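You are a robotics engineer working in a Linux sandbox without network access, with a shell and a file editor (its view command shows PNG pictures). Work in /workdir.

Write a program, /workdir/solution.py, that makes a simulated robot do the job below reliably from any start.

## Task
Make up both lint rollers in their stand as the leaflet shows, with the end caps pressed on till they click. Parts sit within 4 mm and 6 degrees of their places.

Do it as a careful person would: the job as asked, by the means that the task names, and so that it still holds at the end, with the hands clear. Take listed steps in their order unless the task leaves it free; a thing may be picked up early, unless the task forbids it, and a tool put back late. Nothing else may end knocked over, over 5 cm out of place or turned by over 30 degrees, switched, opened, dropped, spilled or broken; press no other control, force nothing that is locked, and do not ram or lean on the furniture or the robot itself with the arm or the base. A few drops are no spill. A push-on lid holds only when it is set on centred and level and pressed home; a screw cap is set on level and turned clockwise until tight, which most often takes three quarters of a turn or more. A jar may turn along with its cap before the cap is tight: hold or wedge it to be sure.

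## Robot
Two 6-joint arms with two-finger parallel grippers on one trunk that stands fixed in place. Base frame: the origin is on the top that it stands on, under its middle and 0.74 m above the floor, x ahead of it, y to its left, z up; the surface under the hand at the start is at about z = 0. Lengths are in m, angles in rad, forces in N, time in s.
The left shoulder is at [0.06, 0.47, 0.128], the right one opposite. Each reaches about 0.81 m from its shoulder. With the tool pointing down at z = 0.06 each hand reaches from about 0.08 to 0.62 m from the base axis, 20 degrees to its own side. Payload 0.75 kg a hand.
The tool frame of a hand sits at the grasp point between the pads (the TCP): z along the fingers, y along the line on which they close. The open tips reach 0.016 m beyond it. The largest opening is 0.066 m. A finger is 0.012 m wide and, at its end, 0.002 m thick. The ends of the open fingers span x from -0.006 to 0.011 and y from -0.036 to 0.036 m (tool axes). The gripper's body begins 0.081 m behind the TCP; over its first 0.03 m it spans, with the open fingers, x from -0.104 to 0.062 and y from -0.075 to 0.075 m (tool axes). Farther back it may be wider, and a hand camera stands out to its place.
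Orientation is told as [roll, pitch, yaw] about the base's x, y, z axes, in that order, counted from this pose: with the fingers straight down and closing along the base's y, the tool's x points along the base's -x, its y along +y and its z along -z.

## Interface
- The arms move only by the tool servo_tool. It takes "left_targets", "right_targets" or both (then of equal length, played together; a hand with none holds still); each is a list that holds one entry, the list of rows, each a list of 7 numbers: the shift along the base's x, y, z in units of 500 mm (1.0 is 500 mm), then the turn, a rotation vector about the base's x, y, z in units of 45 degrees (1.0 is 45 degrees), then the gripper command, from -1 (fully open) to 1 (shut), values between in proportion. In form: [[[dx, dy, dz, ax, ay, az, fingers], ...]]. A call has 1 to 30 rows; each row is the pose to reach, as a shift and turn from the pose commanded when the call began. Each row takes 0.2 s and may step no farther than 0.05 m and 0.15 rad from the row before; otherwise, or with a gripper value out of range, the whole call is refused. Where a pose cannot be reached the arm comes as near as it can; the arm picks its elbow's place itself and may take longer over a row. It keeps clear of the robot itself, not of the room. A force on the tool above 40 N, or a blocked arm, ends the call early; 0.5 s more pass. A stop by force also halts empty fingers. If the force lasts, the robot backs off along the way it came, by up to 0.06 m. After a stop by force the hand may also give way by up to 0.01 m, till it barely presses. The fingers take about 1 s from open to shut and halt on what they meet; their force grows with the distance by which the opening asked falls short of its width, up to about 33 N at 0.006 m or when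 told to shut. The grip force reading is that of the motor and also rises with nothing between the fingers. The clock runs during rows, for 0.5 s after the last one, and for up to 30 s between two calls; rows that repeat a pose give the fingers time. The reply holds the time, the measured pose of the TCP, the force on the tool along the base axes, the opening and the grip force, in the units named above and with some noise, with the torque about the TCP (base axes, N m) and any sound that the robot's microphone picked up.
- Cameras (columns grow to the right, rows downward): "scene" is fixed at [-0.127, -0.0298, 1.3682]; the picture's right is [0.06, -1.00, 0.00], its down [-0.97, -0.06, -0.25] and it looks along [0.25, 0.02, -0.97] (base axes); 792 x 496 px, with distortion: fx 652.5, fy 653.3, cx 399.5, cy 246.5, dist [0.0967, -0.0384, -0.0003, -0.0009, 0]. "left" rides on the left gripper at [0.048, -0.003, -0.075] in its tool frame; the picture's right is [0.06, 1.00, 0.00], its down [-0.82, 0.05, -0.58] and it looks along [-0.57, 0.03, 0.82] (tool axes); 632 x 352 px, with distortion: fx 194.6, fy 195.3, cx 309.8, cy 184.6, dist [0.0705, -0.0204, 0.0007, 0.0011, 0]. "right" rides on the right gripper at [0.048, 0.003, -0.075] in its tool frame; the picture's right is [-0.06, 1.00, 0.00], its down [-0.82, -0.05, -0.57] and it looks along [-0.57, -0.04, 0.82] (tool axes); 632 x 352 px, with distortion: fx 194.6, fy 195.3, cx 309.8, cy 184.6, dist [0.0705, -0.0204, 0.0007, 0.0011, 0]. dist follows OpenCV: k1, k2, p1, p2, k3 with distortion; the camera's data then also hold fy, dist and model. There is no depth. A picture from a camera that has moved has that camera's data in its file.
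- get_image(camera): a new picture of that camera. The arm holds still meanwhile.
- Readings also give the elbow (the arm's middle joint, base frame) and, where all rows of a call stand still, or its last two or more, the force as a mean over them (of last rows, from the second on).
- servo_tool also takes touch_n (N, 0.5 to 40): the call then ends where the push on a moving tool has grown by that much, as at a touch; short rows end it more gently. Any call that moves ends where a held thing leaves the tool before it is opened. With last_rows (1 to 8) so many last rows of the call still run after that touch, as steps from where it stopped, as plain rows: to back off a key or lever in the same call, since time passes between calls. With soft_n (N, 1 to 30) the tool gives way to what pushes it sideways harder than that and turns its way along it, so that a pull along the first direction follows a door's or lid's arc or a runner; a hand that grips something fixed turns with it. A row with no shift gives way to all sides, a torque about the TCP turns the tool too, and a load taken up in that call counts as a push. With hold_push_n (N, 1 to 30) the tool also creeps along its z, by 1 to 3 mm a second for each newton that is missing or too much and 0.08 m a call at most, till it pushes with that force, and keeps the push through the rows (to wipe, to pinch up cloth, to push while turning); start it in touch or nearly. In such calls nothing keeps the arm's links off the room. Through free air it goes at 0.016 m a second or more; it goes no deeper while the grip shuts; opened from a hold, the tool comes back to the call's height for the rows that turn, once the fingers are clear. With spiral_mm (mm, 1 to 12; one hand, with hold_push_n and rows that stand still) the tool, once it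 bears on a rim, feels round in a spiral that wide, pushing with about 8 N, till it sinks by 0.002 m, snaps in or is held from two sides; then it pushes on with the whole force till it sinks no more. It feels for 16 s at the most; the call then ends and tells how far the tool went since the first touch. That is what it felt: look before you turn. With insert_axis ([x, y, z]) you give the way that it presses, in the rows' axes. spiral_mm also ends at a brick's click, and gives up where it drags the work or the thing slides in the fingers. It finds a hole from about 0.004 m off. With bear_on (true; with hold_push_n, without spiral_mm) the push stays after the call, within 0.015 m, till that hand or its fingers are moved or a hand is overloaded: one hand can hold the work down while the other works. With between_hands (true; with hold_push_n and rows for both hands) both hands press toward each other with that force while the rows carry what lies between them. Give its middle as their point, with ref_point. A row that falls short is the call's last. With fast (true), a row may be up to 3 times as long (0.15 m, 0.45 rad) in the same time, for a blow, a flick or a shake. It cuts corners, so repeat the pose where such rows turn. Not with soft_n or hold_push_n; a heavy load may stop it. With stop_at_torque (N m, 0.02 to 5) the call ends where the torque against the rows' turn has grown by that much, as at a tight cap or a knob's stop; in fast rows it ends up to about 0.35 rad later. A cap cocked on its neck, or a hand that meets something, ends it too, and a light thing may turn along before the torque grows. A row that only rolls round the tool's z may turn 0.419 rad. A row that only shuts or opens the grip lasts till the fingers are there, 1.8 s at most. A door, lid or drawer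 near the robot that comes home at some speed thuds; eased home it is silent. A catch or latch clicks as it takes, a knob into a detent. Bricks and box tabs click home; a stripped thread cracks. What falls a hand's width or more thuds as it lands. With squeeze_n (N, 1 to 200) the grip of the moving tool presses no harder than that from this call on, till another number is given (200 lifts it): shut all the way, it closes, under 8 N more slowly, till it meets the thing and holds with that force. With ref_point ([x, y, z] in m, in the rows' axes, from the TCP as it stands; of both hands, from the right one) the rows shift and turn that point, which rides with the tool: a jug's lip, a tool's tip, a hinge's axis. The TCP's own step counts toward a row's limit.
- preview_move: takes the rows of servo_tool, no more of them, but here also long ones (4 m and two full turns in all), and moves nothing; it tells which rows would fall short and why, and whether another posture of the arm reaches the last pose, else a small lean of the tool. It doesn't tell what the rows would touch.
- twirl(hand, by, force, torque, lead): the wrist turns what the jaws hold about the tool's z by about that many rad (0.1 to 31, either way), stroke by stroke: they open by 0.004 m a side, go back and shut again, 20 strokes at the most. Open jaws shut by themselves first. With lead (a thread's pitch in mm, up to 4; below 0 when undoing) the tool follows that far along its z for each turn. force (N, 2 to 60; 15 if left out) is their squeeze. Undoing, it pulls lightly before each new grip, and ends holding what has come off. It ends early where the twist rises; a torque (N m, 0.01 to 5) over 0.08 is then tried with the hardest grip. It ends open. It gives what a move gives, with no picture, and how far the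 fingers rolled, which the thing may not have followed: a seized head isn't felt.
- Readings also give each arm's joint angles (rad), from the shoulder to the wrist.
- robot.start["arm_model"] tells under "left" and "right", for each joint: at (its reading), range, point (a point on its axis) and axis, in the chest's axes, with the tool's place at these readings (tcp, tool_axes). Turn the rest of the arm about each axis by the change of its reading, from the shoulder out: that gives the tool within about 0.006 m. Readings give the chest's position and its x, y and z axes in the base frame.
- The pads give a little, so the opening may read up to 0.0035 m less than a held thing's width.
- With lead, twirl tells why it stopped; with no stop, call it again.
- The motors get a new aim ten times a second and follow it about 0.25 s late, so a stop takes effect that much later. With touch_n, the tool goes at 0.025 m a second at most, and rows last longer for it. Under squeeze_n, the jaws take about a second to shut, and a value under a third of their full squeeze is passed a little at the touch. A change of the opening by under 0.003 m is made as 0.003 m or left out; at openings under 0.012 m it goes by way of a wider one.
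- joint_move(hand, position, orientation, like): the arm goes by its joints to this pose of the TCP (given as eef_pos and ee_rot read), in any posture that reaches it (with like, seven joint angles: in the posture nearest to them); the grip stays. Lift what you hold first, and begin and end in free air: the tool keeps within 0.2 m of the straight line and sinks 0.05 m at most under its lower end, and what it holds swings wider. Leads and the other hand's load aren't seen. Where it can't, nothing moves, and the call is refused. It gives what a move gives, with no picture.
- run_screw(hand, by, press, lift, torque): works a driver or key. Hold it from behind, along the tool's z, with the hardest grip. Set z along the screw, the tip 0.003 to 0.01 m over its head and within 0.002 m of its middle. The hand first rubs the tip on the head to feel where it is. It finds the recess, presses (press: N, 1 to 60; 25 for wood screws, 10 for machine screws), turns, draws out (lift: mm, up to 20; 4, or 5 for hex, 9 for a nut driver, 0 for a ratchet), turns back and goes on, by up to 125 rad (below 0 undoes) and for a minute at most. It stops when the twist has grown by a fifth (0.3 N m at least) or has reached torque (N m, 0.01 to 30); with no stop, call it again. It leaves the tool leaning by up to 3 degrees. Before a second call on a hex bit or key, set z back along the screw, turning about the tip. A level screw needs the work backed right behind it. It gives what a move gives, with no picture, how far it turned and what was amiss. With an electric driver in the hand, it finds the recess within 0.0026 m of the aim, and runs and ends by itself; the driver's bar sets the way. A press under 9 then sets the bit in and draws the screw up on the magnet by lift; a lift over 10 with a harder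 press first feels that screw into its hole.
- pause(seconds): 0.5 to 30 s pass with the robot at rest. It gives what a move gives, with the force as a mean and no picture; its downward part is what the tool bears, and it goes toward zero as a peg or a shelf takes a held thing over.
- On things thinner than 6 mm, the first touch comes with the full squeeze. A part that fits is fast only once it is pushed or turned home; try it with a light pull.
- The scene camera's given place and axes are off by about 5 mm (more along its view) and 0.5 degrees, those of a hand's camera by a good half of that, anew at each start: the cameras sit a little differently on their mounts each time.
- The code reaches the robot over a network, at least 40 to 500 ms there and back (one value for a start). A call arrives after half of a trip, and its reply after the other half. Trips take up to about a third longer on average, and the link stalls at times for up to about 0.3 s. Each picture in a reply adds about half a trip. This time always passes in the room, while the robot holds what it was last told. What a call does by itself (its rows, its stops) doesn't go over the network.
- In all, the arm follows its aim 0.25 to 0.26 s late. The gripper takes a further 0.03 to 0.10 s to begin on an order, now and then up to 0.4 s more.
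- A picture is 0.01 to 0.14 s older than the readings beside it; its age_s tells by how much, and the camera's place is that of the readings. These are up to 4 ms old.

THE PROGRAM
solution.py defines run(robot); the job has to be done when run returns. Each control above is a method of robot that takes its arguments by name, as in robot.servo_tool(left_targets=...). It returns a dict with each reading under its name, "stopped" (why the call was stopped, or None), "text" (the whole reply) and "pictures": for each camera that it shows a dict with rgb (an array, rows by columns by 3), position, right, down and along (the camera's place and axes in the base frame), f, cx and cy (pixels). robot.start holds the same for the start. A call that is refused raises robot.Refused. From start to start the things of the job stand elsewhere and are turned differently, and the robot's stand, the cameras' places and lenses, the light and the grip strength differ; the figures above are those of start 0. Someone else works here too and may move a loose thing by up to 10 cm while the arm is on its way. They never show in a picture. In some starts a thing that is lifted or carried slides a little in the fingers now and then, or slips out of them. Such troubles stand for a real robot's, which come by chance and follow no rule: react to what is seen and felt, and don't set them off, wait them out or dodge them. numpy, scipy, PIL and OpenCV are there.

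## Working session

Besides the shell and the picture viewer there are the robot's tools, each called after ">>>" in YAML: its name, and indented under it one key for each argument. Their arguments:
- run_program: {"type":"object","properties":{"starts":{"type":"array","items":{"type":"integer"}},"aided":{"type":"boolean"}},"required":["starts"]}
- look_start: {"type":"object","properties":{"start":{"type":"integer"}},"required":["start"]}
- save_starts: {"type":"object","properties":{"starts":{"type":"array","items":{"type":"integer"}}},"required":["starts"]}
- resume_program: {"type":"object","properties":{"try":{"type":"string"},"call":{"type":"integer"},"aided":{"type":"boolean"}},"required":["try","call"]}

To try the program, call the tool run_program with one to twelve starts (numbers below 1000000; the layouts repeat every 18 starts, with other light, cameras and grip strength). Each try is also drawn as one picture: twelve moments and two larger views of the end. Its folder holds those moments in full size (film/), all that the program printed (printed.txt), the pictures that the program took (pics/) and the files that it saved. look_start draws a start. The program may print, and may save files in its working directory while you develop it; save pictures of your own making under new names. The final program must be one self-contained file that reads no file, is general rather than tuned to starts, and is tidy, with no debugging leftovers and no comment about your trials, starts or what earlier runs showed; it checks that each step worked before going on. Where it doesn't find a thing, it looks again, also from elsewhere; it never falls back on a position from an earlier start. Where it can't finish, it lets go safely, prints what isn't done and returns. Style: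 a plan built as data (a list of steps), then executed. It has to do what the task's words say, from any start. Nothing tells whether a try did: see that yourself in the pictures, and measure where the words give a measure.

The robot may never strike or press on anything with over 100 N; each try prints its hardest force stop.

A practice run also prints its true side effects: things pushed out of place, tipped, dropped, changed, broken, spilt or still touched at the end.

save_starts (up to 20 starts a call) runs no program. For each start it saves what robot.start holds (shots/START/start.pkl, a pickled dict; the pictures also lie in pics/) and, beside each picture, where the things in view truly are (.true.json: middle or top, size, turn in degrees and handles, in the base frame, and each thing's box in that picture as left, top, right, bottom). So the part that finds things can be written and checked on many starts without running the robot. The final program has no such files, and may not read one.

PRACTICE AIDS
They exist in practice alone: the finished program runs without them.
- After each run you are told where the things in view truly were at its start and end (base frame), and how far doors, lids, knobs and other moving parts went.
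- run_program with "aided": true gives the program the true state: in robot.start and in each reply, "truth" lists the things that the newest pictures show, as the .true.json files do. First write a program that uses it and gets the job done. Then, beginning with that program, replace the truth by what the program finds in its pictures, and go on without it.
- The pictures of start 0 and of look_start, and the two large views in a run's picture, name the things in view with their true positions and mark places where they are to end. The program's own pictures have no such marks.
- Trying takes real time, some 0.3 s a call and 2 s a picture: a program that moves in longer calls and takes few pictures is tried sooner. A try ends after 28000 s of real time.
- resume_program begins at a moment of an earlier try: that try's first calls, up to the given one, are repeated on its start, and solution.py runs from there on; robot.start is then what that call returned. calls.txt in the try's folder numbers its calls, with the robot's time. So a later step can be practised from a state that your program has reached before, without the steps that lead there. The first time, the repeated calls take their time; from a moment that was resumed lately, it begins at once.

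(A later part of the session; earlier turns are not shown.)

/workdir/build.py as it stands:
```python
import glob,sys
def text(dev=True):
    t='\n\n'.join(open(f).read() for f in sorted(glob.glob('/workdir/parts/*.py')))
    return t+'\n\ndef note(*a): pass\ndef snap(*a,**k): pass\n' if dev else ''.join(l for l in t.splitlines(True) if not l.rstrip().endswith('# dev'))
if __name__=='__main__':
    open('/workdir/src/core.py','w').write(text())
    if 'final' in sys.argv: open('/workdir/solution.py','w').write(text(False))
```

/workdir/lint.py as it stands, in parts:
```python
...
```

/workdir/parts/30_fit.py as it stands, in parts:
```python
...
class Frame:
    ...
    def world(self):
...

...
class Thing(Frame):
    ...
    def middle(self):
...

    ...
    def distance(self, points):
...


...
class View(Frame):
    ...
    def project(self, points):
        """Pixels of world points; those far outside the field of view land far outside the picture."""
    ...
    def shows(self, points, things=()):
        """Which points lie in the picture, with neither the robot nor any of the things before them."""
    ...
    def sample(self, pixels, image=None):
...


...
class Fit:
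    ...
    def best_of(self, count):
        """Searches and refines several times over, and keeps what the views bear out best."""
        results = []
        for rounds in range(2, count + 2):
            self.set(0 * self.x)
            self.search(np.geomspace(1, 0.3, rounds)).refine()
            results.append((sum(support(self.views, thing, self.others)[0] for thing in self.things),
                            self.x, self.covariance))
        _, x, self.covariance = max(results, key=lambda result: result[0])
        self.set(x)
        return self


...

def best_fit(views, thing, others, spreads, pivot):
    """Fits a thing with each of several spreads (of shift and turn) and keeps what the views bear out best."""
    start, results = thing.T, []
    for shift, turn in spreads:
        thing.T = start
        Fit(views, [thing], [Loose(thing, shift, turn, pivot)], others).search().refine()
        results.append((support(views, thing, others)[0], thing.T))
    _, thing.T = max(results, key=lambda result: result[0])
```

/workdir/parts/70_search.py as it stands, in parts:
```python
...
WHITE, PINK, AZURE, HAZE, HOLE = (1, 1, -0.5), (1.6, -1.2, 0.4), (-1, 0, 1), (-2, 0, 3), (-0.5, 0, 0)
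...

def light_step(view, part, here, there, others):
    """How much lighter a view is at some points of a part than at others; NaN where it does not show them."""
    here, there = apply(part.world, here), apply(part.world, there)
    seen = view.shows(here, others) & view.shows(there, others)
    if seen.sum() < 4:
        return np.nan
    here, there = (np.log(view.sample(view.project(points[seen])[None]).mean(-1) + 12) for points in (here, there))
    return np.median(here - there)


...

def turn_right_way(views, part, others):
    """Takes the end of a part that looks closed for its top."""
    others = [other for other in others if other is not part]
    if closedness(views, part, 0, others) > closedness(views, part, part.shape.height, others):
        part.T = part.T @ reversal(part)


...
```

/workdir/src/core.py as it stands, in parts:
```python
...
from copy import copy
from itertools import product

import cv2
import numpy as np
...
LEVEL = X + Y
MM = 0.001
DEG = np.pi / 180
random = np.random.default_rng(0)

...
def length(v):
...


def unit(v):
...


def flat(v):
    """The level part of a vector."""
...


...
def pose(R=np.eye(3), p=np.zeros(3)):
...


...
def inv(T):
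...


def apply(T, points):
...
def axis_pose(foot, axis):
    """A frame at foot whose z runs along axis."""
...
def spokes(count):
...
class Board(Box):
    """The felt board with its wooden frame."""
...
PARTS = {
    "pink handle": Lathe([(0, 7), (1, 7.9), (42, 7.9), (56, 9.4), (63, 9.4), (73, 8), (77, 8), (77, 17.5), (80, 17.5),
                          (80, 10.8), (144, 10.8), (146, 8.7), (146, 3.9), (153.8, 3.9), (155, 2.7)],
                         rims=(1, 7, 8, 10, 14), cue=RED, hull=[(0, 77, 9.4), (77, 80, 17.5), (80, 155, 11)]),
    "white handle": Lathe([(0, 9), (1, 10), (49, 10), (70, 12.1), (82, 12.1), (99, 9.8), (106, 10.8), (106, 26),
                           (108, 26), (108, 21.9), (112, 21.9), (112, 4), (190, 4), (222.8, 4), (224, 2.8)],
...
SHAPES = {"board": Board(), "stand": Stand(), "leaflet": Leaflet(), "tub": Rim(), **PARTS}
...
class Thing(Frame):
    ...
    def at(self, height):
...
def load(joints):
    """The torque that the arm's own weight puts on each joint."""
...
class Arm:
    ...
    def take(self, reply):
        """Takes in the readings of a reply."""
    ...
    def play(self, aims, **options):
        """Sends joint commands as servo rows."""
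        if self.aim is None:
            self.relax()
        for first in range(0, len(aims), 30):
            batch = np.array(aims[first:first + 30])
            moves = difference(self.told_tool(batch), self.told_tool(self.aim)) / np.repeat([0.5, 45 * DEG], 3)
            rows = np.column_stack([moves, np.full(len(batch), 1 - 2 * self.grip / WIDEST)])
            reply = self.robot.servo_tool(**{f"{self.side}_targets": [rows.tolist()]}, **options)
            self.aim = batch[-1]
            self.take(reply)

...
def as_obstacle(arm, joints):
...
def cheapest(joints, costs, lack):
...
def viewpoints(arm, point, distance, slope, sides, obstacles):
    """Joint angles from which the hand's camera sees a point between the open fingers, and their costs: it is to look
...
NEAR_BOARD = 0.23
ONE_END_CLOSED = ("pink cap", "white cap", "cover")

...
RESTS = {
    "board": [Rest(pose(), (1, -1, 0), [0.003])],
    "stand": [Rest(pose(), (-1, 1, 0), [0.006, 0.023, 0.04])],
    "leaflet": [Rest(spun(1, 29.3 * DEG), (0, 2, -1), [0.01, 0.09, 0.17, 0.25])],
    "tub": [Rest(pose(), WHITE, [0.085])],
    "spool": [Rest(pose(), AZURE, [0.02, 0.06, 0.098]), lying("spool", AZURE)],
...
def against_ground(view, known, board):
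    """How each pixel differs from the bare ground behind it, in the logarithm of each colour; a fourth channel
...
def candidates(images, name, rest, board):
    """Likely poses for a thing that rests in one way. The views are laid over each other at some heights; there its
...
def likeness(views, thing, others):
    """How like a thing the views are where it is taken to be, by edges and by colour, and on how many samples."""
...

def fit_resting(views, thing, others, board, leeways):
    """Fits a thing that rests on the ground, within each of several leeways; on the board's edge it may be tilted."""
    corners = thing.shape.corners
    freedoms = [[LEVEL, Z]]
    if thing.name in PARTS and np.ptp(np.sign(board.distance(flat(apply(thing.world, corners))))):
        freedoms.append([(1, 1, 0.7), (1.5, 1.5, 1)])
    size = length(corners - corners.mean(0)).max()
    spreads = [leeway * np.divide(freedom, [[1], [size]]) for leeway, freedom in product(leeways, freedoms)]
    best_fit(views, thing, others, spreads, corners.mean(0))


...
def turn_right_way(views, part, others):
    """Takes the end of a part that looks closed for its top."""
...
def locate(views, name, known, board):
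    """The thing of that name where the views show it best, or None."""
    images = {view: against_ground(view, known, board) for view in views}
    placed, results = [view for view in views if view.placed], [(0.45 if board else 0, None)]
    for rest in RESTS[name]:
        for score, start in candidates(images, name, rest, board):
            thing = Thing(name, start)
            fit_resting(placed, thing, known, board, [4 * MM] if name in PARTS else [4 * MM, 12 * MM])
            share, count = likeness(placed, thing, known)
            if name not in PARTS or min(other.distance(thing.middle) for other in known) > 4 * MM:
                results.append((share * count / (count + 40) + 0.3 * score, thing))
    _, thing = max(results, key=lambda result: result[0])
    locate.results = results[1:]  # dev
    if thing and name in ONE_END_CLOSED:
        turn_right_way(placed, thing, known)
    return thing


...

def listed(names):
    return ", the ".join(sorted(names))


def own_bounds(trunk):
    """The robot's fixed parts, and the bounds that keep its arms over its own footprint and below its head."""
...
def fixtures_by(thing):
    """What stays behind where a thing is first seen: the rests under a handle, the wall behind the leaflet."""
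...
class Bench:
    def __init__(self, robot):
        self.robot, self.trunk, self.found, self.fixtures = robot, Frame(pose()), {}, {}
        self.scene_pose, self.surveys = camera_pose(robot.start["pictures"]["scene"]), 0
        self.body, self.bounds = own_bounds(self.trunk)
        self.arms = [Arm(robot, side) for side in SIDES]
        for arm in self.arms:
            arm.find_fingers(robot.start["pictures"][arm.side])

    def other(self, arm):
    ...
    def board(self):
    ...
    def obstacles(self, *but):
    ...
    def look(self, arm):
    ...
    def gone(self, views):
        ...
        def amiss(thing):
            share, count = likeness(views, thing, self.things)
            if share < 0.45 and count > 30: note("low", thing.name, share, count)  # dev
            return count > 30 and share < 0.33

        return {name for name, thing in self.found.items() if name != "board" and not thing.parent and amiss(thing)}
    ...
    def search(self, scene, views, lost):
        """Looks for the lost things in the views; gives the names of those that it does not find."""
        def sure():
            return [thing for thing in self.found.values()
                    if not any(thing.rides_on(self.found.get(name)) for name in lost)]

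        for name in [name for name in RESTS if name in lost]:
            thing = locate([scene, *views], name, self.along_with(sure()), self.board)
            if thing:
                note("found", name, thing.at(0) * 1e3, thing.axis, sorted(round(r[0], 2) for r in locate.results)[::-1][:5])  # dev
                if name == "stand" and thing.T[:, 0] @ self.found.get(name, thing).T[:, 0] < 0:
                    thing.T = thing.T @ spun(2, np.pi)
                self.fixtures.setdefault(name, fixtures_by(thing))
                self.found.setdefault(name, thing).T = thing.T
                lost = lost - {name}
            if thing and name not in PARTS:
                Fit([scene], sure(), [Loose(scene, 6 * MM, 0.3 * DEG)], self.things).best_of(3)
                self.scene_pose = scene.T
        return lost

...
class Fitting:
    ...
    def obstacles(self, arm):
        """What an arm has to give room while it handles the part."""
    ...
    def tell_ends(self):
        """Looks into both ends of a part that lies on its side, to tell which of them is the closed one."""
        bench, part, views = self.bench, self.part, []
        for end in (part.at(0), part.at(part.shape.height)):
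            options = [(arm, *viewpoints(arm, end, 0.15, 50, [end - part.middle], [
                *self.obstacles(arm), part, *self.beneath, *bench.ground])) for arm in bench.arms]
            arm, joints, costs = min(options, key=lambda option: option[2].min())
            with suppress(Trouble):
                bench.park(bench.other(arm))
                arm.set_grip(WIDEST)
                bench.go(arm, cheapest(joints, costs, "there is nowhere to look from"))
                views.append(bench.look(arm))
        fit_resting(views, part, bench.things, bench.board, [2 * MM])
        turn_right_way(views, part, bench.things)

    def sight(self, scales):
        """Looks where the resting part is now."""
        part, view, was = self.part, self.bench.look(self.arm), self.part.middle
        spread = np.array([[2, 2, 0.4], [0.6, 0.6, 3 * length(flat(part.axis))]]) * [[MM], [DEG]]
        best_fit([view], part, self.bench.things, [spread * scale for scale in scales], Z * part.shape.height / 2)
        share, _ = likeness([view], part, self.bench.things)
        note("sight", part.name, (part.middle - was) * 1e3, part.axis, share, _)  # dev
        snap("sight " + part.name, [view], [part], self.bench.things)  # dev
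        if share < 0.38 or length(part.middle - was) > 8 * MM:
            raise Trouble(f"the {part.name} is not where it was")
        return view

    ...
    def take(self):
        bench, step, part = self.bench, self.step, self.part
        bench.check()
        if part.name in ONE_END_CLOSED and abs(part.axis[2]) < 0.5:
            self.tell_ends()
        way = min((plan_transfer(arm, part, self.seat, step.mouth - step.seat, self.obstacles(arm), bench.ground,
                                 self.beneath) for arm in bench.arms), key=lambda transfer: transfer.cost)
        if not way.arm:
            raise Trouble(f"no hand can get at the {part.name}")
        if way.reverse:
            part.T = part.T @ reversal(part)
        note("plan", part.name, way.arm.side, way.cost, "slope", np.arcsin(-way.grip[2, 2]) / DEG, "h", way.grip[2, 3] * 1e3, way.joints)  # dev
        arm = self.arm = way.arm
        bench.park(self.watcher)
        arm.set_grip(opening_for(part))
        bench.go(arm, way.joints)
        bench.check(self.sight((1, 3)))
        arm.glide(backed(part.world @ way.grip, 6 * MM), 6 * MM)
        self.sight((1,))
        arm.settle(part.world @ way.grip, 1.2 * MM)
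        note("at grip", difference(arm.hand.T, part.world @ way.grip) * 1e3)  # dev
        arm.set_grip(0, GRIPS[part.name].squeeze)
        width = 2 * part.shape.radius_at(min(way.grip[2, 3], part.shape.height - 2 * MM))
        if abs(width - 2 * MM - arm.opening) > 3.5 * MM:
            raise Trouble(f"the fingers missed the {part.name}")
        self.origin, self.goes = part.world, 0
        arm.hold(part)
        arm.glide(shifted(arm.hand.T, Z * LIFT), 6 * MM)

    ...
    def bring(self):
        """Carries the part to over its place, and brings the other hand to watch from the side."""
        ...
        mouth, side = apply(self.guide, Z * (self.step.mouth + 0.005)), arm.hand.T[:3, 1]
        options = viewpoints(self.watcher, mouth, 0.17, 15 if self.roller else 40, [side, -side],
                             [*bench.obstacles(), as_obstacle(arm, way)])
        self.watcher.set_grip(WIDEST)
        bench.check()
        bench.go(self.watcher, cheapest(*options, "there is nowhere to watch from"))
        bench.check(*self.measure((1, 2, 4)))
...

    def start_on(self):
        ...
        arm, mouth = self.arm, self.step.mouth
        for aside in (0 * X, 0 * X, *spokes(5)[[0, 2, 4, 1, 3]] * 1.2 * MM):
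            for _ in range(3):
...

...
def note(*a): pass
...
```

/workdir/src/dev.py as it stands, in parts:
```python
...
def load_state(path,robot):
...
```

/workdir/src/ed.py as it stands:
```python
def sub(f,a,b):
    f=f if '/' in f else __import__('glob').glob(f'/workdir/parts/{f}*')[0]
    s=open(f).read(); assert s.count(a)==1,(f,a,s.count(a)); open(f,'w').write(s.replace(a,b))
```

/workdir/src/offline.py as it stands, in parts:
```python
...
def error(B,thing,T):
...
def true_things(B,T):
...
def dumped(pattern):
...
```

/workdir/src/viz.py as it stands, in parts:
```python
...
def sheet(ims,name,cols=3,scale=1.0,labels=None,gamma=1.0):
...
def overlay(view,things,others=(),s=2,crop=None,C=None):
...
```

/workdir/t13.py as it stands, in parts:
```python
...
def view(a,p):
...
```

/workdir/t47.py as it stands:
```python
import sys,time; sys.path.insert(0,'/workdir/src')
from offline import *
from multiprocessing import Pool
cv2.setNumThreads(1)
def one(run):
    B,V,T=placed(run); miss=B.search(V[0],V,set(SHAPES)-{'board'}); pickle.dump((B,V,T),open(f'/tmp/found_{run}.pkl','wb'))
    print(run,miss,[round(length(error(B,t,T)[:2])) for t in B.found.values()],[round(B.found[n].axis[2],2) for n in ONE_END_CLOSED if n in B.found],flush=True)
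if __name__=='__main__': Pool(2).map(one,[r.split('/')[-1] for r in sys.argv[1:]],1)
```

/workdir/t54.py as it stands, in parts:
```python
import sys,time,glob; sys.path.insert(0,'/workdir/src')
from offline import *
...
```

```bash
cd /workdir && export OMP_NUM_THREADS=1 OPENBLAS_NUM_THREADS=1 && cat > /tmp/e.py <<'E'
import sys; sys.path.insert(0,'/workdir/src')
from ed import sub
sub('30','''def best_fit(views, thing, others, spreads, pivot):
    """Fits a thing with each of several spreads (of shift and turn) and keeps what the views bear out best."""
    start, results = thing.T, []
    for shift, turn in spreads:
''','''def best_fit(views, thing, others, spreads, pivot, starts=None):
    """Fits a thing from each start with each spread (of shift and turn), and keeps what the views bear out best."""
    results = []
    for start, (shift, turn) in product(starts or [thing.T], spreads):
''')
sub('70','''def fit_resting(views, thing, others, board, leeways):
    """Fits a thing that rests on the ground, within each of several leeways; on the board's edge it may be tilted."""
    corners = thing.shape.corners
    freedoms = [[LEVEL, Z]]
    if thing.name in PARTS and np.ptp(np.sign(board.distance(flat(apply(thing.world, corners))))):
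        freedoms.append([(1, 1, 0.7), (1.5, 1.5, 1)])
''','''def footings(part, board, margin=4 * MM):
    """The poses in which an upright part can stand about where it is: on the board, beside it, astride its edge."""
    place, radius = flat(part.middle), part.shape.radius
    local = apply(inv(board.world), place)[:2]
    beyond, side = max(zip(np.abs(local) - Board.half, (0, 1)))
    tilt = Board.height / (radius + np.clip(beyond - 2 * MM, 0, radius))
    axis = board.world[:3, side] * np.sign(local[side]) * tilt + Z * np.sqrt(1 - tilt ** 2)
    astride = axis_pose(place - flat(axis) * part.shape.height / 2 + Z * radius * tilt, axis)
    ways = (pose(p=place + Z * Board.height), -1, 0), (astride, 0, radius), (pose(p=place), radius, 1)
    return [T for T, least, most in ways if least - margin < beyond < most + margin]


def fit_resting(views, thing, others, board, leeways):
    """Fits a thing that rests on the ground, within each of several leeways; on the board's edge it may be tilted."""
    corners, freedoms, starts = thing.shape.corners, [[LEVEL, Z]], None
    if thing.name in PARTS and thing.axis[2] > 0.8:
        starts = footings(thing, board)
    elif thing.name in PARTS and np.ptp(np.sign(board.distance(flat(apply(thing.world, corners))))):
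        freedoms.append([(1, 1, 0.7), (1.5, 1.5, 1)])
''')
sub('70','spreads, corners.mean(0))','spreads, corners.mean(0), starts)')
sub('75','''            share, count = likeness(views, thing, self.things)
''','''            sharp = [view for view in views if length(thing.at(0) - view.eye) / view.focal[0] < COARSEST]
            share, count = likeness(sharp, thing, self.things)
''')
sub('75','''share < 0.33
''','''share < 0.33 * self.wariness[thing.name]
''')
sub('75','''

def listed(''','''COARSEST = 2.6 * MM     # what a pixel may span, in a view that is to tell whether a thing is still there


def listed(''')
sub('75','''        self.body, self.bounds = own_bounds(self.trunk)
''','''        self.wariness = dict.fromkeys(SHAPES, 1.0)      # falls when a thing is missed, yet found where it was
        self.body, self.bounds = own_bounds(self.trunk)
''')
sub('75','''                self.fixtures.setdefault(name, fixtures_by(thing))
''','''                if name in self.found and length(thing.at(0) - self.found[name].at(0)) < 8 * MM:
                    self.wariness[name] *= 0.8
                self.fixtures.setdefault(name, fixtures_by(thing))
''')
sub('80','if share < 0.38 or','if share < 0.38 * self.bench.wariness[part.name] or')
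E
python3 /tmp/e.py && python3 build.py && cat >> src/offline.py <<'E'
Bench.wariness=dict.fromkeys(SHAPES,1.0)
E
ls /tmp/found_*; (time python3 t47.py $(ls /tmp/found_* | sed 's/.*found_//; s/.pkl//')) 2>&1 | tail -24; python3 t54.py
```

```text
/tmp/found_014_start19.pkl
/tmp/found_014_start20.pkl
/tmp/found_014_start22.pkl
/tmp/found_014_start24.pkl
/tmp/found_014_start27.pkl
/tmp/found_014_start28.pkl
/tmp/found_015_start21.pkl
/tmp/found_015_start23.pkl
/tmp/found_016_start25.pkl
/tmp/found_016_start26.pkl
/tmp/found_016_start29.pkl
/tmp/found_016_start30.pkl
/tmp/found_016_start31.pkl
/tmp/found_016_start32.pkl
/tmp/found_016_start33.pkl
/tmp/found_016_start34.pkl
/tmp/found_016_start35.pkl
/tmp/found_016_start40.pkl
014_start20 set() [0, 1, 2, 4, 2, 2, 2, 2, 2, 2, 2, 2] [1.0, 0.96, 1.0]
014_start19 set() [0, 0, 2, 5, 1, 1, 1, 2, 2, 2, 1, 2] [0.94, 1.0, 1.0]
014_start22 set() [0, 1, 4, 6, 3, 3, 4, 3, 2, 2, 3, 4] [1.0, 1.0, -0.0]
014_start24 set() [0, 1, 1, 3, 1, 1, 1, 1, 2, 1, 0, 1] [1.0, 1.0, 1.0]
014_start28 set() [0, 1, 0, 4, 1, 0, 1, 1, 2, 1, 1, 0] [1.0, 0.94, 1.0]
014_start27 set() [0, 0, 6, 4, 1, 2, 1, 1, 2, 2, 3, 3] [1.0, 0.93, 1.0]
015_start21 set() [0, 1, 3, 3, 2, 2, 2, 2, 1, 2, 2, 2] [1.0, 1.0, 1.0]
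015_start23 set() [0, 2, 1, 5, 2, 3, 2, 2, 2, 4, 2, 2] [1.0, 1.0, 1.0]
016_start26 set() [0, 0, 1, 3, 1, 1, 2, 0, 0, 1, 1, 1] [0.94, 0.91, 1.0]
016_start25 set() [0, 0, 2, 2, 2, 1, 1, 1, 1, 2, 1, 1] [1.0, 0.96, 1.0]
016_start29 set() [0, 1, 0, 2, 1, 1, 1, 1, 1, 1, 0, 1] [0.93, 1.0, 1.0]
016_start30 set() [0, 1, 1, 5, 2, 0, 2, 1, 1, 1, 0, 2] [1.0, 1.0, 1.0]
016_start31 set() [0, 0, 4, 4, 3, 1, 1, 1, 2, 1, 1, 1] [1.0, 1.0, 1.0]
016_start32 set() [0, 0, 1, 7, 2, 2, 3, 2, 4, 3, 1, 1] [1.0, 1.0, 1.0]
016_start33 set() [0, 0, 1, 3, 2, 2, 2, 1, 1, 2, 1, 2] [1.0, 0.98, 1.0]
016_start34 set() [0, 0, 5, 5, 0, 2, 2, 0, 2, 3, 2, 3] [1.0, 1.0, 1.0]
016_start35 {'cover'} [0, 1, 2, 6, 3, 1, 2, 1, 0, 2, 3] [1.0, 1.0]
016_start40 set() [0, 0, 1, 5, 3, 1, 3, 1, 3, 1, 2, 3] [1.0, 1.0, 0.0]

real	9m30.610s
user	17m58.781s
sys	0m32.701s
tart19 pink cap tilt 19 z 0.013 e 8.4 model tilt 18 z 12.9 found tilt 20 [-34.9   2.1  93.7] [ 0.7 -0.6  0.2] [-151.  -61.   -6.]
tart20 white cap tilt 17 z 0.013 e 7.7 model tilt 17 z 13.3 found tilt 16 [-28.1  -1.2  96. ] [-2.3 -0.8  0.1] [-150.  236.   -6.]
tart27 white cap tilt 21 z 0.014 e 3.1 model tilt 21 z 14.4 found tilt 22 [-37.6  -1.5  92.7] [ 3.   0.9  0.7] [-146.  279.   -5.]
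tart28 white cap tilt 20 z 0.014 e 4.3 model tilt 20 z 14.2 found tilt 21 [-35.1   0.1  93.6] [ 0.3  0.5  0.3] [-147.  226.   -5.]
tart25 white cap tilt 16 z 0.013 e 9.8 model tilt 16 z 13.0 found tilt 16 [-28.    0.4  96. ] [-0.4 -0.4  0.1] [-152.  240.   -6.]
tart26 pink cap tilt 19 z 0.013 e 7.4 model tilt 19 z 12.9 found tilt 21 [ 35.3   0.1  93.6] [-1.4 -0.9  0.3] [ 150. -291.   -6.]
tart26 white cap tilt 25 z 0.015 e -0.4 model tilt 25 z 15.4 found tilt 24 [-41.2   0.3  91.1] [-0.2  0.9  0.3] [-143.  -11.   -4.]
tart29 pink cap tilt 20 z 0.013 e 7.3 model tilt 19 z 13.1 found tilt 21 [-36.   -0.7  93.3] [ 0.8  0.1  0.4] [-150.  -98.   -6.]
tart33 white cap tilt 14 z 0.012 e 14.1 model tilt 14 z 12.5 found tilt 12 [ 21.2   0.2  97.7] [-0.8  1.1 -0.1] [156. 305.  -7.]
```

```bash
cd /workdir && export OMP_NUM_THREADS=1 OPENBLAS_NUM_THREADS=1 && cat > t55.py <<'E'
import sys,time,glob; sys.path.insert(0,'/workdir/src')
from offline import *
from multiprocessing import Pool
cv2.setNumThreads(1)
name=sys.argv[1]
def one(f):
    B,V,T=pickle.load(open(f,'rb')); B.found.pop(name,None)
    for t in B.found.values(): t.shape=SHAPES[t.name]
    locate(V,name,B.things,B.board)
    R=sorted(locate.results,key=lambda r:-r[0]); true=true_things(B,T)[name]
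    print(f[-6:-4],' '.join('%.2f(%.0f)'%(s,length(error(B,t,T))) for s,t in R[:5]),'like %.2f %d'%likeness(V,R[0][1],B.things),true.at(0)*1e3,flush=True)
Pool(2).map(one,sorted(glob.glob('/tmp/found_*'+(sys.argv[2] if sys.argv[2:] else '')+'.pkl')),1)
E
time python3 t55.py cover
```

```text
19 0.49(2) 0.32(358) 0.31(385) 0.31(385) 0.30(456) like 0.48 338 [ 401.6 -323.8    8. ]
20 0.70(2) 0.42(51) 0.41(54) 0.34(252) 0.33(331) like 0.61 371 [ 427.5 -342.4    8. ]
24 0.73(1) 0.42(42) 0.41(42) 0.38(57) 0.38(57) like 0.63 353 [ 265.9    3.8    8. ]
22 0.56(4) 0.56(4) 0.30(412) 0.30(409) 0.29(191) like 0.52 307 [  59.  -158.6   25. ]
27 0.60(3) 0.39(333) 0.39(332) 0.39(435) 0.38(57) like 0.55 418 [ 418.6 -306.4    8. ]
28 0.65(1) 0.39(41) 0.39(41) 0.36(82) 0.35(45) like 0.63 364 [179.1 -41.1   8. ]
21 0.74(2) 0.38(52) 0.38(52) 0.32(272) 0.31(225) like 0.64 524 [ 411.9 -254.4    8. ]
23 0.59(2) 0.30(68) 0.28(364) 0.28(77) 0.28(357) like 0.54 278 [ 288.6 -369.7    8. ]
25 0.72(1) 0.33(40) 0.33(40) 0.28(50) 0.27(49) like 0.63 558 [ 309.2 -221.8    8. ]
26 0.72(1) 0.38(40) 0.36(40) 0.26(98) 0.26(99) like 0.62 455 [ 286.8 -302.4    8. ]
29 0.61(1) 0.29(325) 0.29(181) 0.29(121) 0.29(121) like 0.55 391 [ 305.  -440.8   -0. ]
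30 0.48(2) 0.27(69) 0.27(615) 0.26(61) 0.25(42) like 0.48 322 [ 453.  -298.4    8. ]
31 0.63(1) 0.34(58) 0.34(58) 0.33(44) 0.33(41) like 0.55 281 [159.9 -82.9   8. ]
32 0.65(0) 0.35(43) 0.35(43) 0.33(50) 0.33(52) like 0.58 290 [ 89.4 -20.8   8. ]
33 0.57(2) 0.30(332) 0.27(460) 0.25(459) 0.25(386) like 0.51 390 [ 337.  -410.1    0. ]
34 0.67(3) 0.39(48) 0.36(51) 0.29(69) 0.28(72) like 0.57 515 [ 244.1 -225.6    8. ]
35 0.50(4) 0.27(321) 0.26(329) 0.24(137) 0.23(134) like 0.48 357 [ 278.  -363.7   -0. ]
40 0.56(4) 0.56(4) 0.31(380) 0.26(377) 0.23(276) like 0.51 292 [  59.2 -198.7   25. ]
real	0m45.565s
user	1m22.419s
sys	0m2.958s
```

```bash
cd /workdir && export OMP_NUM_THREADS=1 OPENBLAS_NUM_THREADS=1 && cat > /tmp/e.py <<'E'
import sys; sys.path.insert(0,'/workdir/src')
from ed import sub
sub('70','''    images = {view: against_ground(view, known, board) for view in views}
    placed, results = [view for view in views if view.placed], [(0.45 if board else 0, None)]
    for rest in RESTS[name]:
        for score, start in candidates(images, name, rest, board):
            thing = Thing(name, start)
            fit_resting(placed, thing, known, board, [4 * MM] if name in PARTS else [4 * MM, 12 * MM])
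            share, count = likeness(placed, thing, known)
            if name not in PARTS or min(other.distance(thing.middle) for other in known) > 4 * MM:
                results.append((share * count / (count + 40) + 0.3 * score, thing))
    _, thing = max(results, key=lambda result: result[0])
    locate.results = results[1:]  # dev
    if thing and name in ONE_END_CLOSED:
        turn_right_way(placed, thing, known)
    return thing
''','''    def tried(score, start, *leeways):
        thing = Thing(name, start)
        fit_resting(placed, thing, known, board, leeways if name in PARTS else [4 * MM, 12 * MM])
        share, count = likeness(placed, thing, known)
        has_room = name not in PARTS or min(other.distance(thing.middle) for other in known) > 4 * MM
        return (share * count / (count + 40) + 0.3 * score) * has_room, score, thing

    images = {view: against_ground(view, known, board) for view in views}
    placed = [view for view in views if view.placed]
    results = [tried(*candidate, 4 * MM) for rest in RESTS[name] for candidate in candidates(images, name, rest, board)]
    results += [tried(score, thing.T, 2 * MM, 5 * MM) for _, score, thing in sorted(results, key=first)[-2:]]
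    merit, _, best = max(results, key=first, default=(0, 0, None))
    locate.results = [(r[0], r[2]) for r in results]  # dev
    if board and merit < 0.44:
        return None
    if name in ONE_END_CLOSED:
        turn_right_way(placed, best, known)
    return best
''')
sub('10','''random = np''','''first = itemgetter(0)
random = np''')
sub('10','''from itertools import product
''','''from itertools import product
from operator import itemgetter
''')
s=open('/workdir/parts/30_fit.py').read().replace('key=lambda result: result[0]','key=first'); open('/workdir/parts/30_fit.py','w').write(s)
sub('50','''        for first in range(0, len(aims), 30):
            batch = np.array(aims[first:first + 30])''','''        for done in range(0, len(aims), 30):
            batch = np.array(aims[done:done + 30])''')
E
python3 /tmp/e.py && python3 build.py && python3 t55.py cover '3[05]' && ls /tmp/dump/*/*tell* && cat t44.py t45.py && cat > t56.py <<'E'
import sys,time; sys.path.insert(0,'/workdir/src')
from offline import *; import viz
for tag,F,a,R in dumped('018_start112/*tell*'):
    B=F.bench; V=[]; i=R.i
    while len(V)<2:
        i+=1; n,k,r=R.L[i]
        if n=='joint_move': B.arms[k['hand']=='right'].take(r)
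        if n=='servo_tool': B.arms['right_targets' in k].take(r)
        if n=='get_image' and k['camera']!='scene': R.i=i-1; V.append(B.look(B.arms[k['camera']=='right']))
    p=F.part; ims=[viz.overlay(v,[],B.things,s=3,crop=(p.middle,110))[::-1,::-1] for v in V]
    fit_resting(V,p,B.things,B.board,[2*MM]); print(p.at(0),p.at(.13),[v.eye for v in V],[v.placed for v in V])
    ims+=[viz.overlay(v,[p],B.things,s=3,crop=(p.middle,110))[::-1,::-1] for v in V]
    core.note=print; np.set_printoptions(precision=3); turn_right_way(V,p,B.things)
    B.robot=None
    for a in B.arms: a.robot=None
    pickle.dump((B,V),open('/tmp/ends112.pkl','wb'))
viz.sheet(ims,'a',2)
E
python3 t56.py
```

```text
35 0.56(3) 0.45(14) 0.27(321) 0.27(324) 0.26(326) like 0.55 358 [ 278.  -363.7   -0. ]
30 0.48(2) 0.47(2) 0.28(72) 0.27(69) 0.27(616) like 0.48 321 [ 453.  -298.4    8. ]
/tmp/dump/018_start112/375_tell_ends_cover.pkl
import sys,time,glob; sys.path.insert(0,'/workdir/src')
from offline import *; import viz
ims=[];lab=[]
for r in sorted(glob.glob('runs/017*')):
    B,V=dev.load_state(r+'/views.pkl',None); t=B.found['cover']; known=B.things
    for v in V[:-4]:
        k=1.3; c=v.project(t.middle)
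        M=np.array([[k,0,165-k*c[0]],[0,k,165-k*c[1]]]); im=cv2.warpAffine(v.rgb,M,(330,330),flags=cv2.INTER_CUBIC)
        im=np.clip(im*110/np.median(im[100:230,100:230]),0,255).astype(np.uint8)
        cv2.circle(im,tuple((M@[*v.project(t.at(.13)),1]).astype(int)),2,(0,255,0),-1)
        ims.append(im[::-1,::-1]); lab.append(r[-2:]+' eye %.2f'%(v.eye-t.middle)[0])
viz.sheet(ims,'a',4,labels=lab)
import sys,time,glob; sys.path.insert(0,'/workdir/src')
from offline import *; import viz
np.set_printoptions(precision=2)
for r in sorted(glob.glob('runs/017*')):
    B,V=dev.load_state(r+'/views.pkl',None); t=B.found['cover']; known=B.things
    print(r,[round(likeness([v],t,known)[0],2) for v in V],[v.placed for v in V]); fit_resting(V,t,known,B.board,[2*MM]); print([round(likeness([v],t,known)[0],2) for v in V])
    for z,out in ((0,-1),(.13,1)):
        R=[]
        for v in V:
            eye=apply(inv(t.world),v.eye)-Z*z; face=out*unit(eye)[2]
            if face<.2: continue
            rad=spokes(36); rad=rad[rad@unit(flat(eye))>.6]
            rim=apply(t.world,rad*.025+Z*z); a=apply(t.world,rad*.013+Z*z); b=2*rim-a
            ok=v.shows(a,known)&v.shows(b,known)
            if ok.sum()<3: continue
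            ca,cb=(np.log(v.sample(v.project(p[ok])[None])[0]+12) for p in (a,b))
            R.append((round(face,2),np.round(np.median(ca-cb,0),2)))
        print('  end',z,R)
[ 0.2 -0.2  0. ] [ 0.1 -0.2  0. ] [array([ 0.3, -0.2,  0.1]), array([-0. , -0.2,  0.1])] [True, True]
closedness cover 0 [  0.    -46.374]
closedness cover 0.13 [  0.    -33.414]
```

View /workdir/pics/a.png

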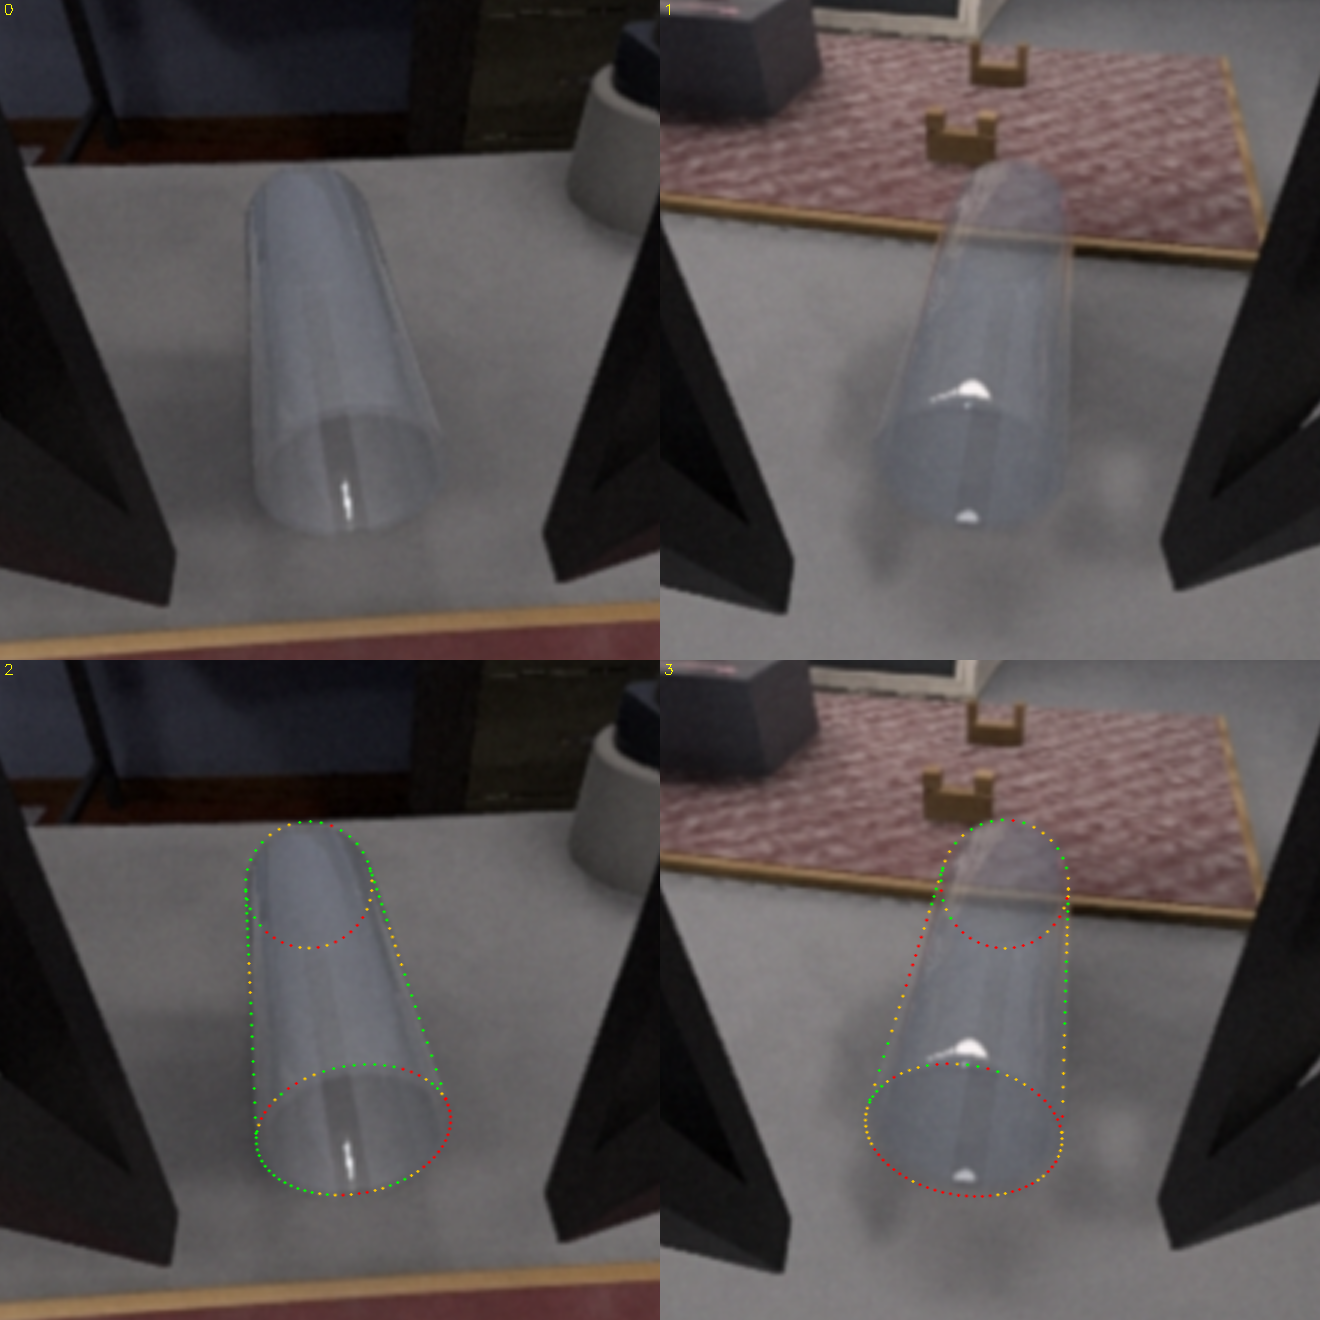

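```bash
cd /workdir && export OMP_NUM_THREADS=1 OPENBLAS_NUM_THREADS=1 && cat > t57.py <<'E'
import sys,time,glob; sys.path.insert(0,'/workdir/src')
from offline import *; import viz
np.set_printoptions(precision=0)
S=[dev.load_state(r+'/views.pkl',None) for r in sorted(glob.glob('runs/017*'))]+[pickle.load(open('/tmp/ends112.pkl','rb'))]+[pickle.load(open(f,'rb'))[:2] for f in ('/tmp/found_014_start22.pkl','/tmp/found_016_start40.pkl')]
for B,V in S:
    t=B.found['cover']; known=B.things; fit_resting(V,t,known,B.board,[2*MM]); print()
    for z,out in ((0,-1),(.13,1)):
        for v in V:
            eye=apply(inv(t.world),v.eye)-Z*z; face=out*unit(eye)[2]
            if face<.4: continue
            rad=spokes(36); near=rad[rad@unit(flat(eye))>.6]
            a=np.vstack([rad*r+Z*z for r in (.008,.014,.02)]); b=np.vstack([near*.025+Z*(z-out*d) for d in (.006,.012,.018,.024)])
            a,b=(apply(t.world,p) for p in (a,b)); a,b=(p[v.shows(p,known)] for p in (a,b))
            if min(len(a),len(b))<15: continue
            ca,cb=(np.log(v.sample(v.project(p)[None])[0]+12)@np.array([[1/3]*3,[-1,0,1]]).T for p in (a,b))
            print('closed' if t.at(z)[0]<t.middle[0] else 'open  ','face %.2f dist %.2f'%(face,length(eye)),'light,blue',(np.median(ca,0)-np.median(cb,0))*1000)
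E
python3 t57.py
```

```text
closed face 0.85 dist 0.15 light,blue [-82.  52.]
closed face 0.65 dist 0.15 light,blue [-171.   29.]
open   face 0.62 dist 0.18 light,blue [ 12. -26.]
open   face 0.87 dist 0.15 light,blue [-64. -39.]
open   face 0.42 dist 0.15 light,blue [-27. -17.]
open   face 0.63 dist 0.15 light,blue [-90. -30.]

closed face 0.85 dist 0.15 light,blue [-101.   34.]
closed face 0.63 dist 0.15 light,blue [-152.   20.]
open   face 0.44 dist 0.15 light,blue [  4. -14.]
open   face 0.87 dist 0.15 light,blue [-78. -39.]
open   face 0.42 dist 0.15 light,blue [-44. -17.]
open   face 0.65 dist 0.15 light,blue [-63. -26.]

closed face 0.85 dist 0.15 light,blue [-114.   38.]
closed face 0.63 dist 0.15 light,blue [-130.   13.]
open   face 0.43 dist 0.15 light,blue [ 10. -17.]
open   face 0.87 dist 0.15 light,blue [-68. -38.]
open   face 0.41 dist 0.15 light,blue [-29. -16.]
open   face 0.65 dist 0.15 light,blue [-78. -31.]

open   face 0.64 dist 0.15 light,blue [-80. -29.]
closed face 0.65 dist 0.15 light,blue [-87.  17.]

closed face 0.60 dist 1.93 light,blue [-207.    3.]
```

```bash
cd /workdir && export OMP_NUM_THREADS=1 OPENBLAS_NUM_THREADS=1 && cat > /tmp/e.py <<'E'
import sys,re; sys.path.insert(0,'/workdir/src')
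from ed import sub
s=open('/workdir/parts/70_search.py').read()
a,b=s.index('def light_step'),s.index('def turn_right_way')
s=s[:a]+'''def tint_at(view, part, points, tint, others):
    """How much of a tint a view has at some points of a part; NaN where it does not show them."""
    points = apply(part.world, np.vstack(points))
    seen = view.shows(points, others)
    if seen.mean() < 0.4:
        return np.nan
    return np.median(np.log(view.sample(view.project(points[seen])[None]) + 12) @ tint)


def closedness(views, part, height, others):
    """Whether an end of the cover or of a cap looks closed (above 0) or open (below 0). A cap's open end has a dark
    socket. The cover's open end shows one layer of its bluish plastic, where the wall beside it shows two."""
    votes, end, outward, ring = [0.0], Z * height, Z if height else -Z, spokes(36)
    for view in views:
        eye = apply(inv(part.world), view.eye) - end
        if part.shape.clear:
            near = ring[ring @ unit(flat(eye)) > 0.6] * part.shape.radius
            here = [end + ring * radius for radius in (0.008, 0.014, 0.02)]
            there = [end + near - outward * depth for depth in (0.006, 0.012, 0.018, 0.024)]
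            tint, least = np.multiply(AZURE, 3), -0.02
        else:
            here, there, tint, least = [end + ring * 0.0015], [end + ring * 0.01], np.ones(3) / 3, -0.12
        vote = tint_at(view, part, here, tint, others) - tint_at(view, part, there, tint, others) - least
        if outward @ unit(eye) > 0.45 and np.isfinite(vote):
            votes.append(np.clip(vote, -0.1, 0.1) / length(eye))
    note("closedness", part.name, height, np.array(votes) * 100)  # dev
    return sum(votes)


'''+s[b:]
open('/workdir/parts/70_search.py','w').write(s)
sub('80','viewpoints(arm, end, 0.15, 50,','viewpoints(arm, end, 0.15, 35,')
E
python3 /tmp/e.py && python3 build.py && cat > t58.py <<'E'
import sys,time,glob; sys.path.insert(0,'/workdir/src')
from offline import *; import viz
np.set_printoptions(precision=0)
core.note=lambda *a: len(a[3])>1 and print(*a[2:],round(a[3].sum()),end=' | ')
S=[dev.load_state(r+'/views.pkl',None) for r in sorted(glob.glob('runs/017*'))]+[pickle.load(open('/tmp/ends112.pkl','rb'))]
for B,V in S: fit_resting(V,B.found['cover'],B.things,B.board,[2*MM]); turn_right_way(V,B.found['cover'],B.things); print()
for f in sorted(glob.glob('/tmp/found*')):
    B,V,T=pickle.load(open(f,'rb'))
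    if 'cover' in B.found: turn_right_way(V,B.found['cover'],B.things); print(f[-6:-4])
E
python3 t58.py
```

```text
0 [  0.  66.  68.] 134 | 0.13 [  0. -33. -64. -46.] -143 | 
0 [  0.  67.  55.] 122 | 0.13 [  0. -64. -39.] -103 | 
0 [  0.  67.  40.] 107 | 0.13 [  0. -62. -49.] -111 | 
0 [  0. -44.] -44 | 0.13 [  0.  47.] 47 | 
0.13 [  0. -15.  -3. -44.] -62 | 19
0.13 [  0.   5.  47.  43.  58.] 152 | 20
0.13 [ 0.  2.] 2 | 22
0.13 [  0.  11.   9.  47. -30.] 38 | 24
0.13 [  0.  43.  41.] 84 | 27
0.13 [  0.  -4. -10.] -15 | 28
0.13 [  0.  10.  46.  37.  23.  40.  30.] 186 | 21
0.13 [  0.   2.  36.] 38 | 23
0.13 [  0. -28.  17.  36.  40.   4.] 69 | 25
0.13 [  0.  11.  39.  31.] 80 | 26
0.13 [ 0.  4. -9.  0. 13.] 9 | 29
0.13 [  0. -14. -21.] -35 | 30
0.13 [  0.   8.  31.  40. -10.] 68 | 31
0.13 [  0.   7.  35.  36.] 79 | 32
0.13 [  0.   9.  43.   2.  15.] 69 | 33
0.13 [ 0.  9. -8. 39. 37. 37.] 115 | 34
40
```

```bash
cd /workdir && export OMP_NUM_THREADS=1 OPENBLAS_NUM_THREADS=1 && cat > /tmp/e.py <<'E'
import sys,re; sys.path.insert(0,'/workdir/src')
from ed import sub
sub('70','''    if name in ONE_END_CLOSED:
        turn_right_way(placed''','''    if name in CAPS:
        turn_right_way(placed''')
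sub('70','ONE_END_CLOSED = ("pink cap", "white cap", "cover")','CAPS = ("pink cap", "white cap")')
sub('80','if part.name in ONE_END_CLOSED and','if part.name in (*CAPS, "cover") and')
sub('80','*spokes(5)[[0, 2, 4, 1, 3]] * 1.2 * MM):','*spokes(5)[[0, 2, 4, 1, 3]] * self.goes * 1.2 * MM):')
sub('80','''        options = viewpoints(self.watcher, mouth, 0.17, 15 if self.roller else 40, [side, -side],
                             [*bench.obstacles(), as_obstacle(arm, way)])
''','''        joints, costs = viewpoints(self.watcher, mouth, 0.17, 15 if self.roller else 40, [side, -side],
                                   [*bench.obstacles(), as_obstacle(arm, way)])
        costs += random.uniform(0, 2 * (self.goes - 1), costs.shape)
''')
sub('80','cheapest(*options, "there is nowhere to watch from")','cheapest(joints, costs, "there is nowhere to watch from")')
E
python3 /tmp/e.py && python3 build.py && python3 lint.py; python3 t50.py
```

```text
undefined set()
unused {'coarse', 'hue', 'run'}
100 sr 0.5>0.5, pc 0.3>0.3, s 0.5>0.5, lr 0.6>0.6, wc 1.1>0.7, c 0.5>0.4
101 sr 0.5>0.4, pc 0.2>0.2, s 0.5>0.5, lr 0.7>0.7, wc 0.1>0.1, c 0.2>0.3
102 sr 1.0>0.9, pc 0.2>0.2, s 1.3>1.4, lr 0.3>0.3, wc 0.9>0.9, c 0.4>0.4
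103 sr 0.9>1.0, pc 0.9>0.9, s 0.4>0.4, lr 0.5>0.4, wc 0.5>0.5
104 sr 0.3>0.3, pc 0.5>0.6, s! 1.9>1.9, s! 0.5>3.3, s! 1.5>4.8, s! 1.5>2.9, s! 1.6>3.9, s! 1.3>3.9, s! 1.3>2.1, s! 0.1>3.2, s! 1.5>4.4, s! 1.8>4.1, s! 3.3>3.3, s! 0.9>3.4, s! 0.8>3.5, s! 1.2>2.1, s! 2.7>2.7, s! 0.4>3.3, s 0.8>0.8, lr 0.5>0.5, wc 0.2>0.2, c 0.9>0.6
112 sr 0.5>0.6, pc 0.5>0.6, s 0.4>0.3, lr 0.5>0.4, wc 0.3>0.3, c 0.8>1.2
```

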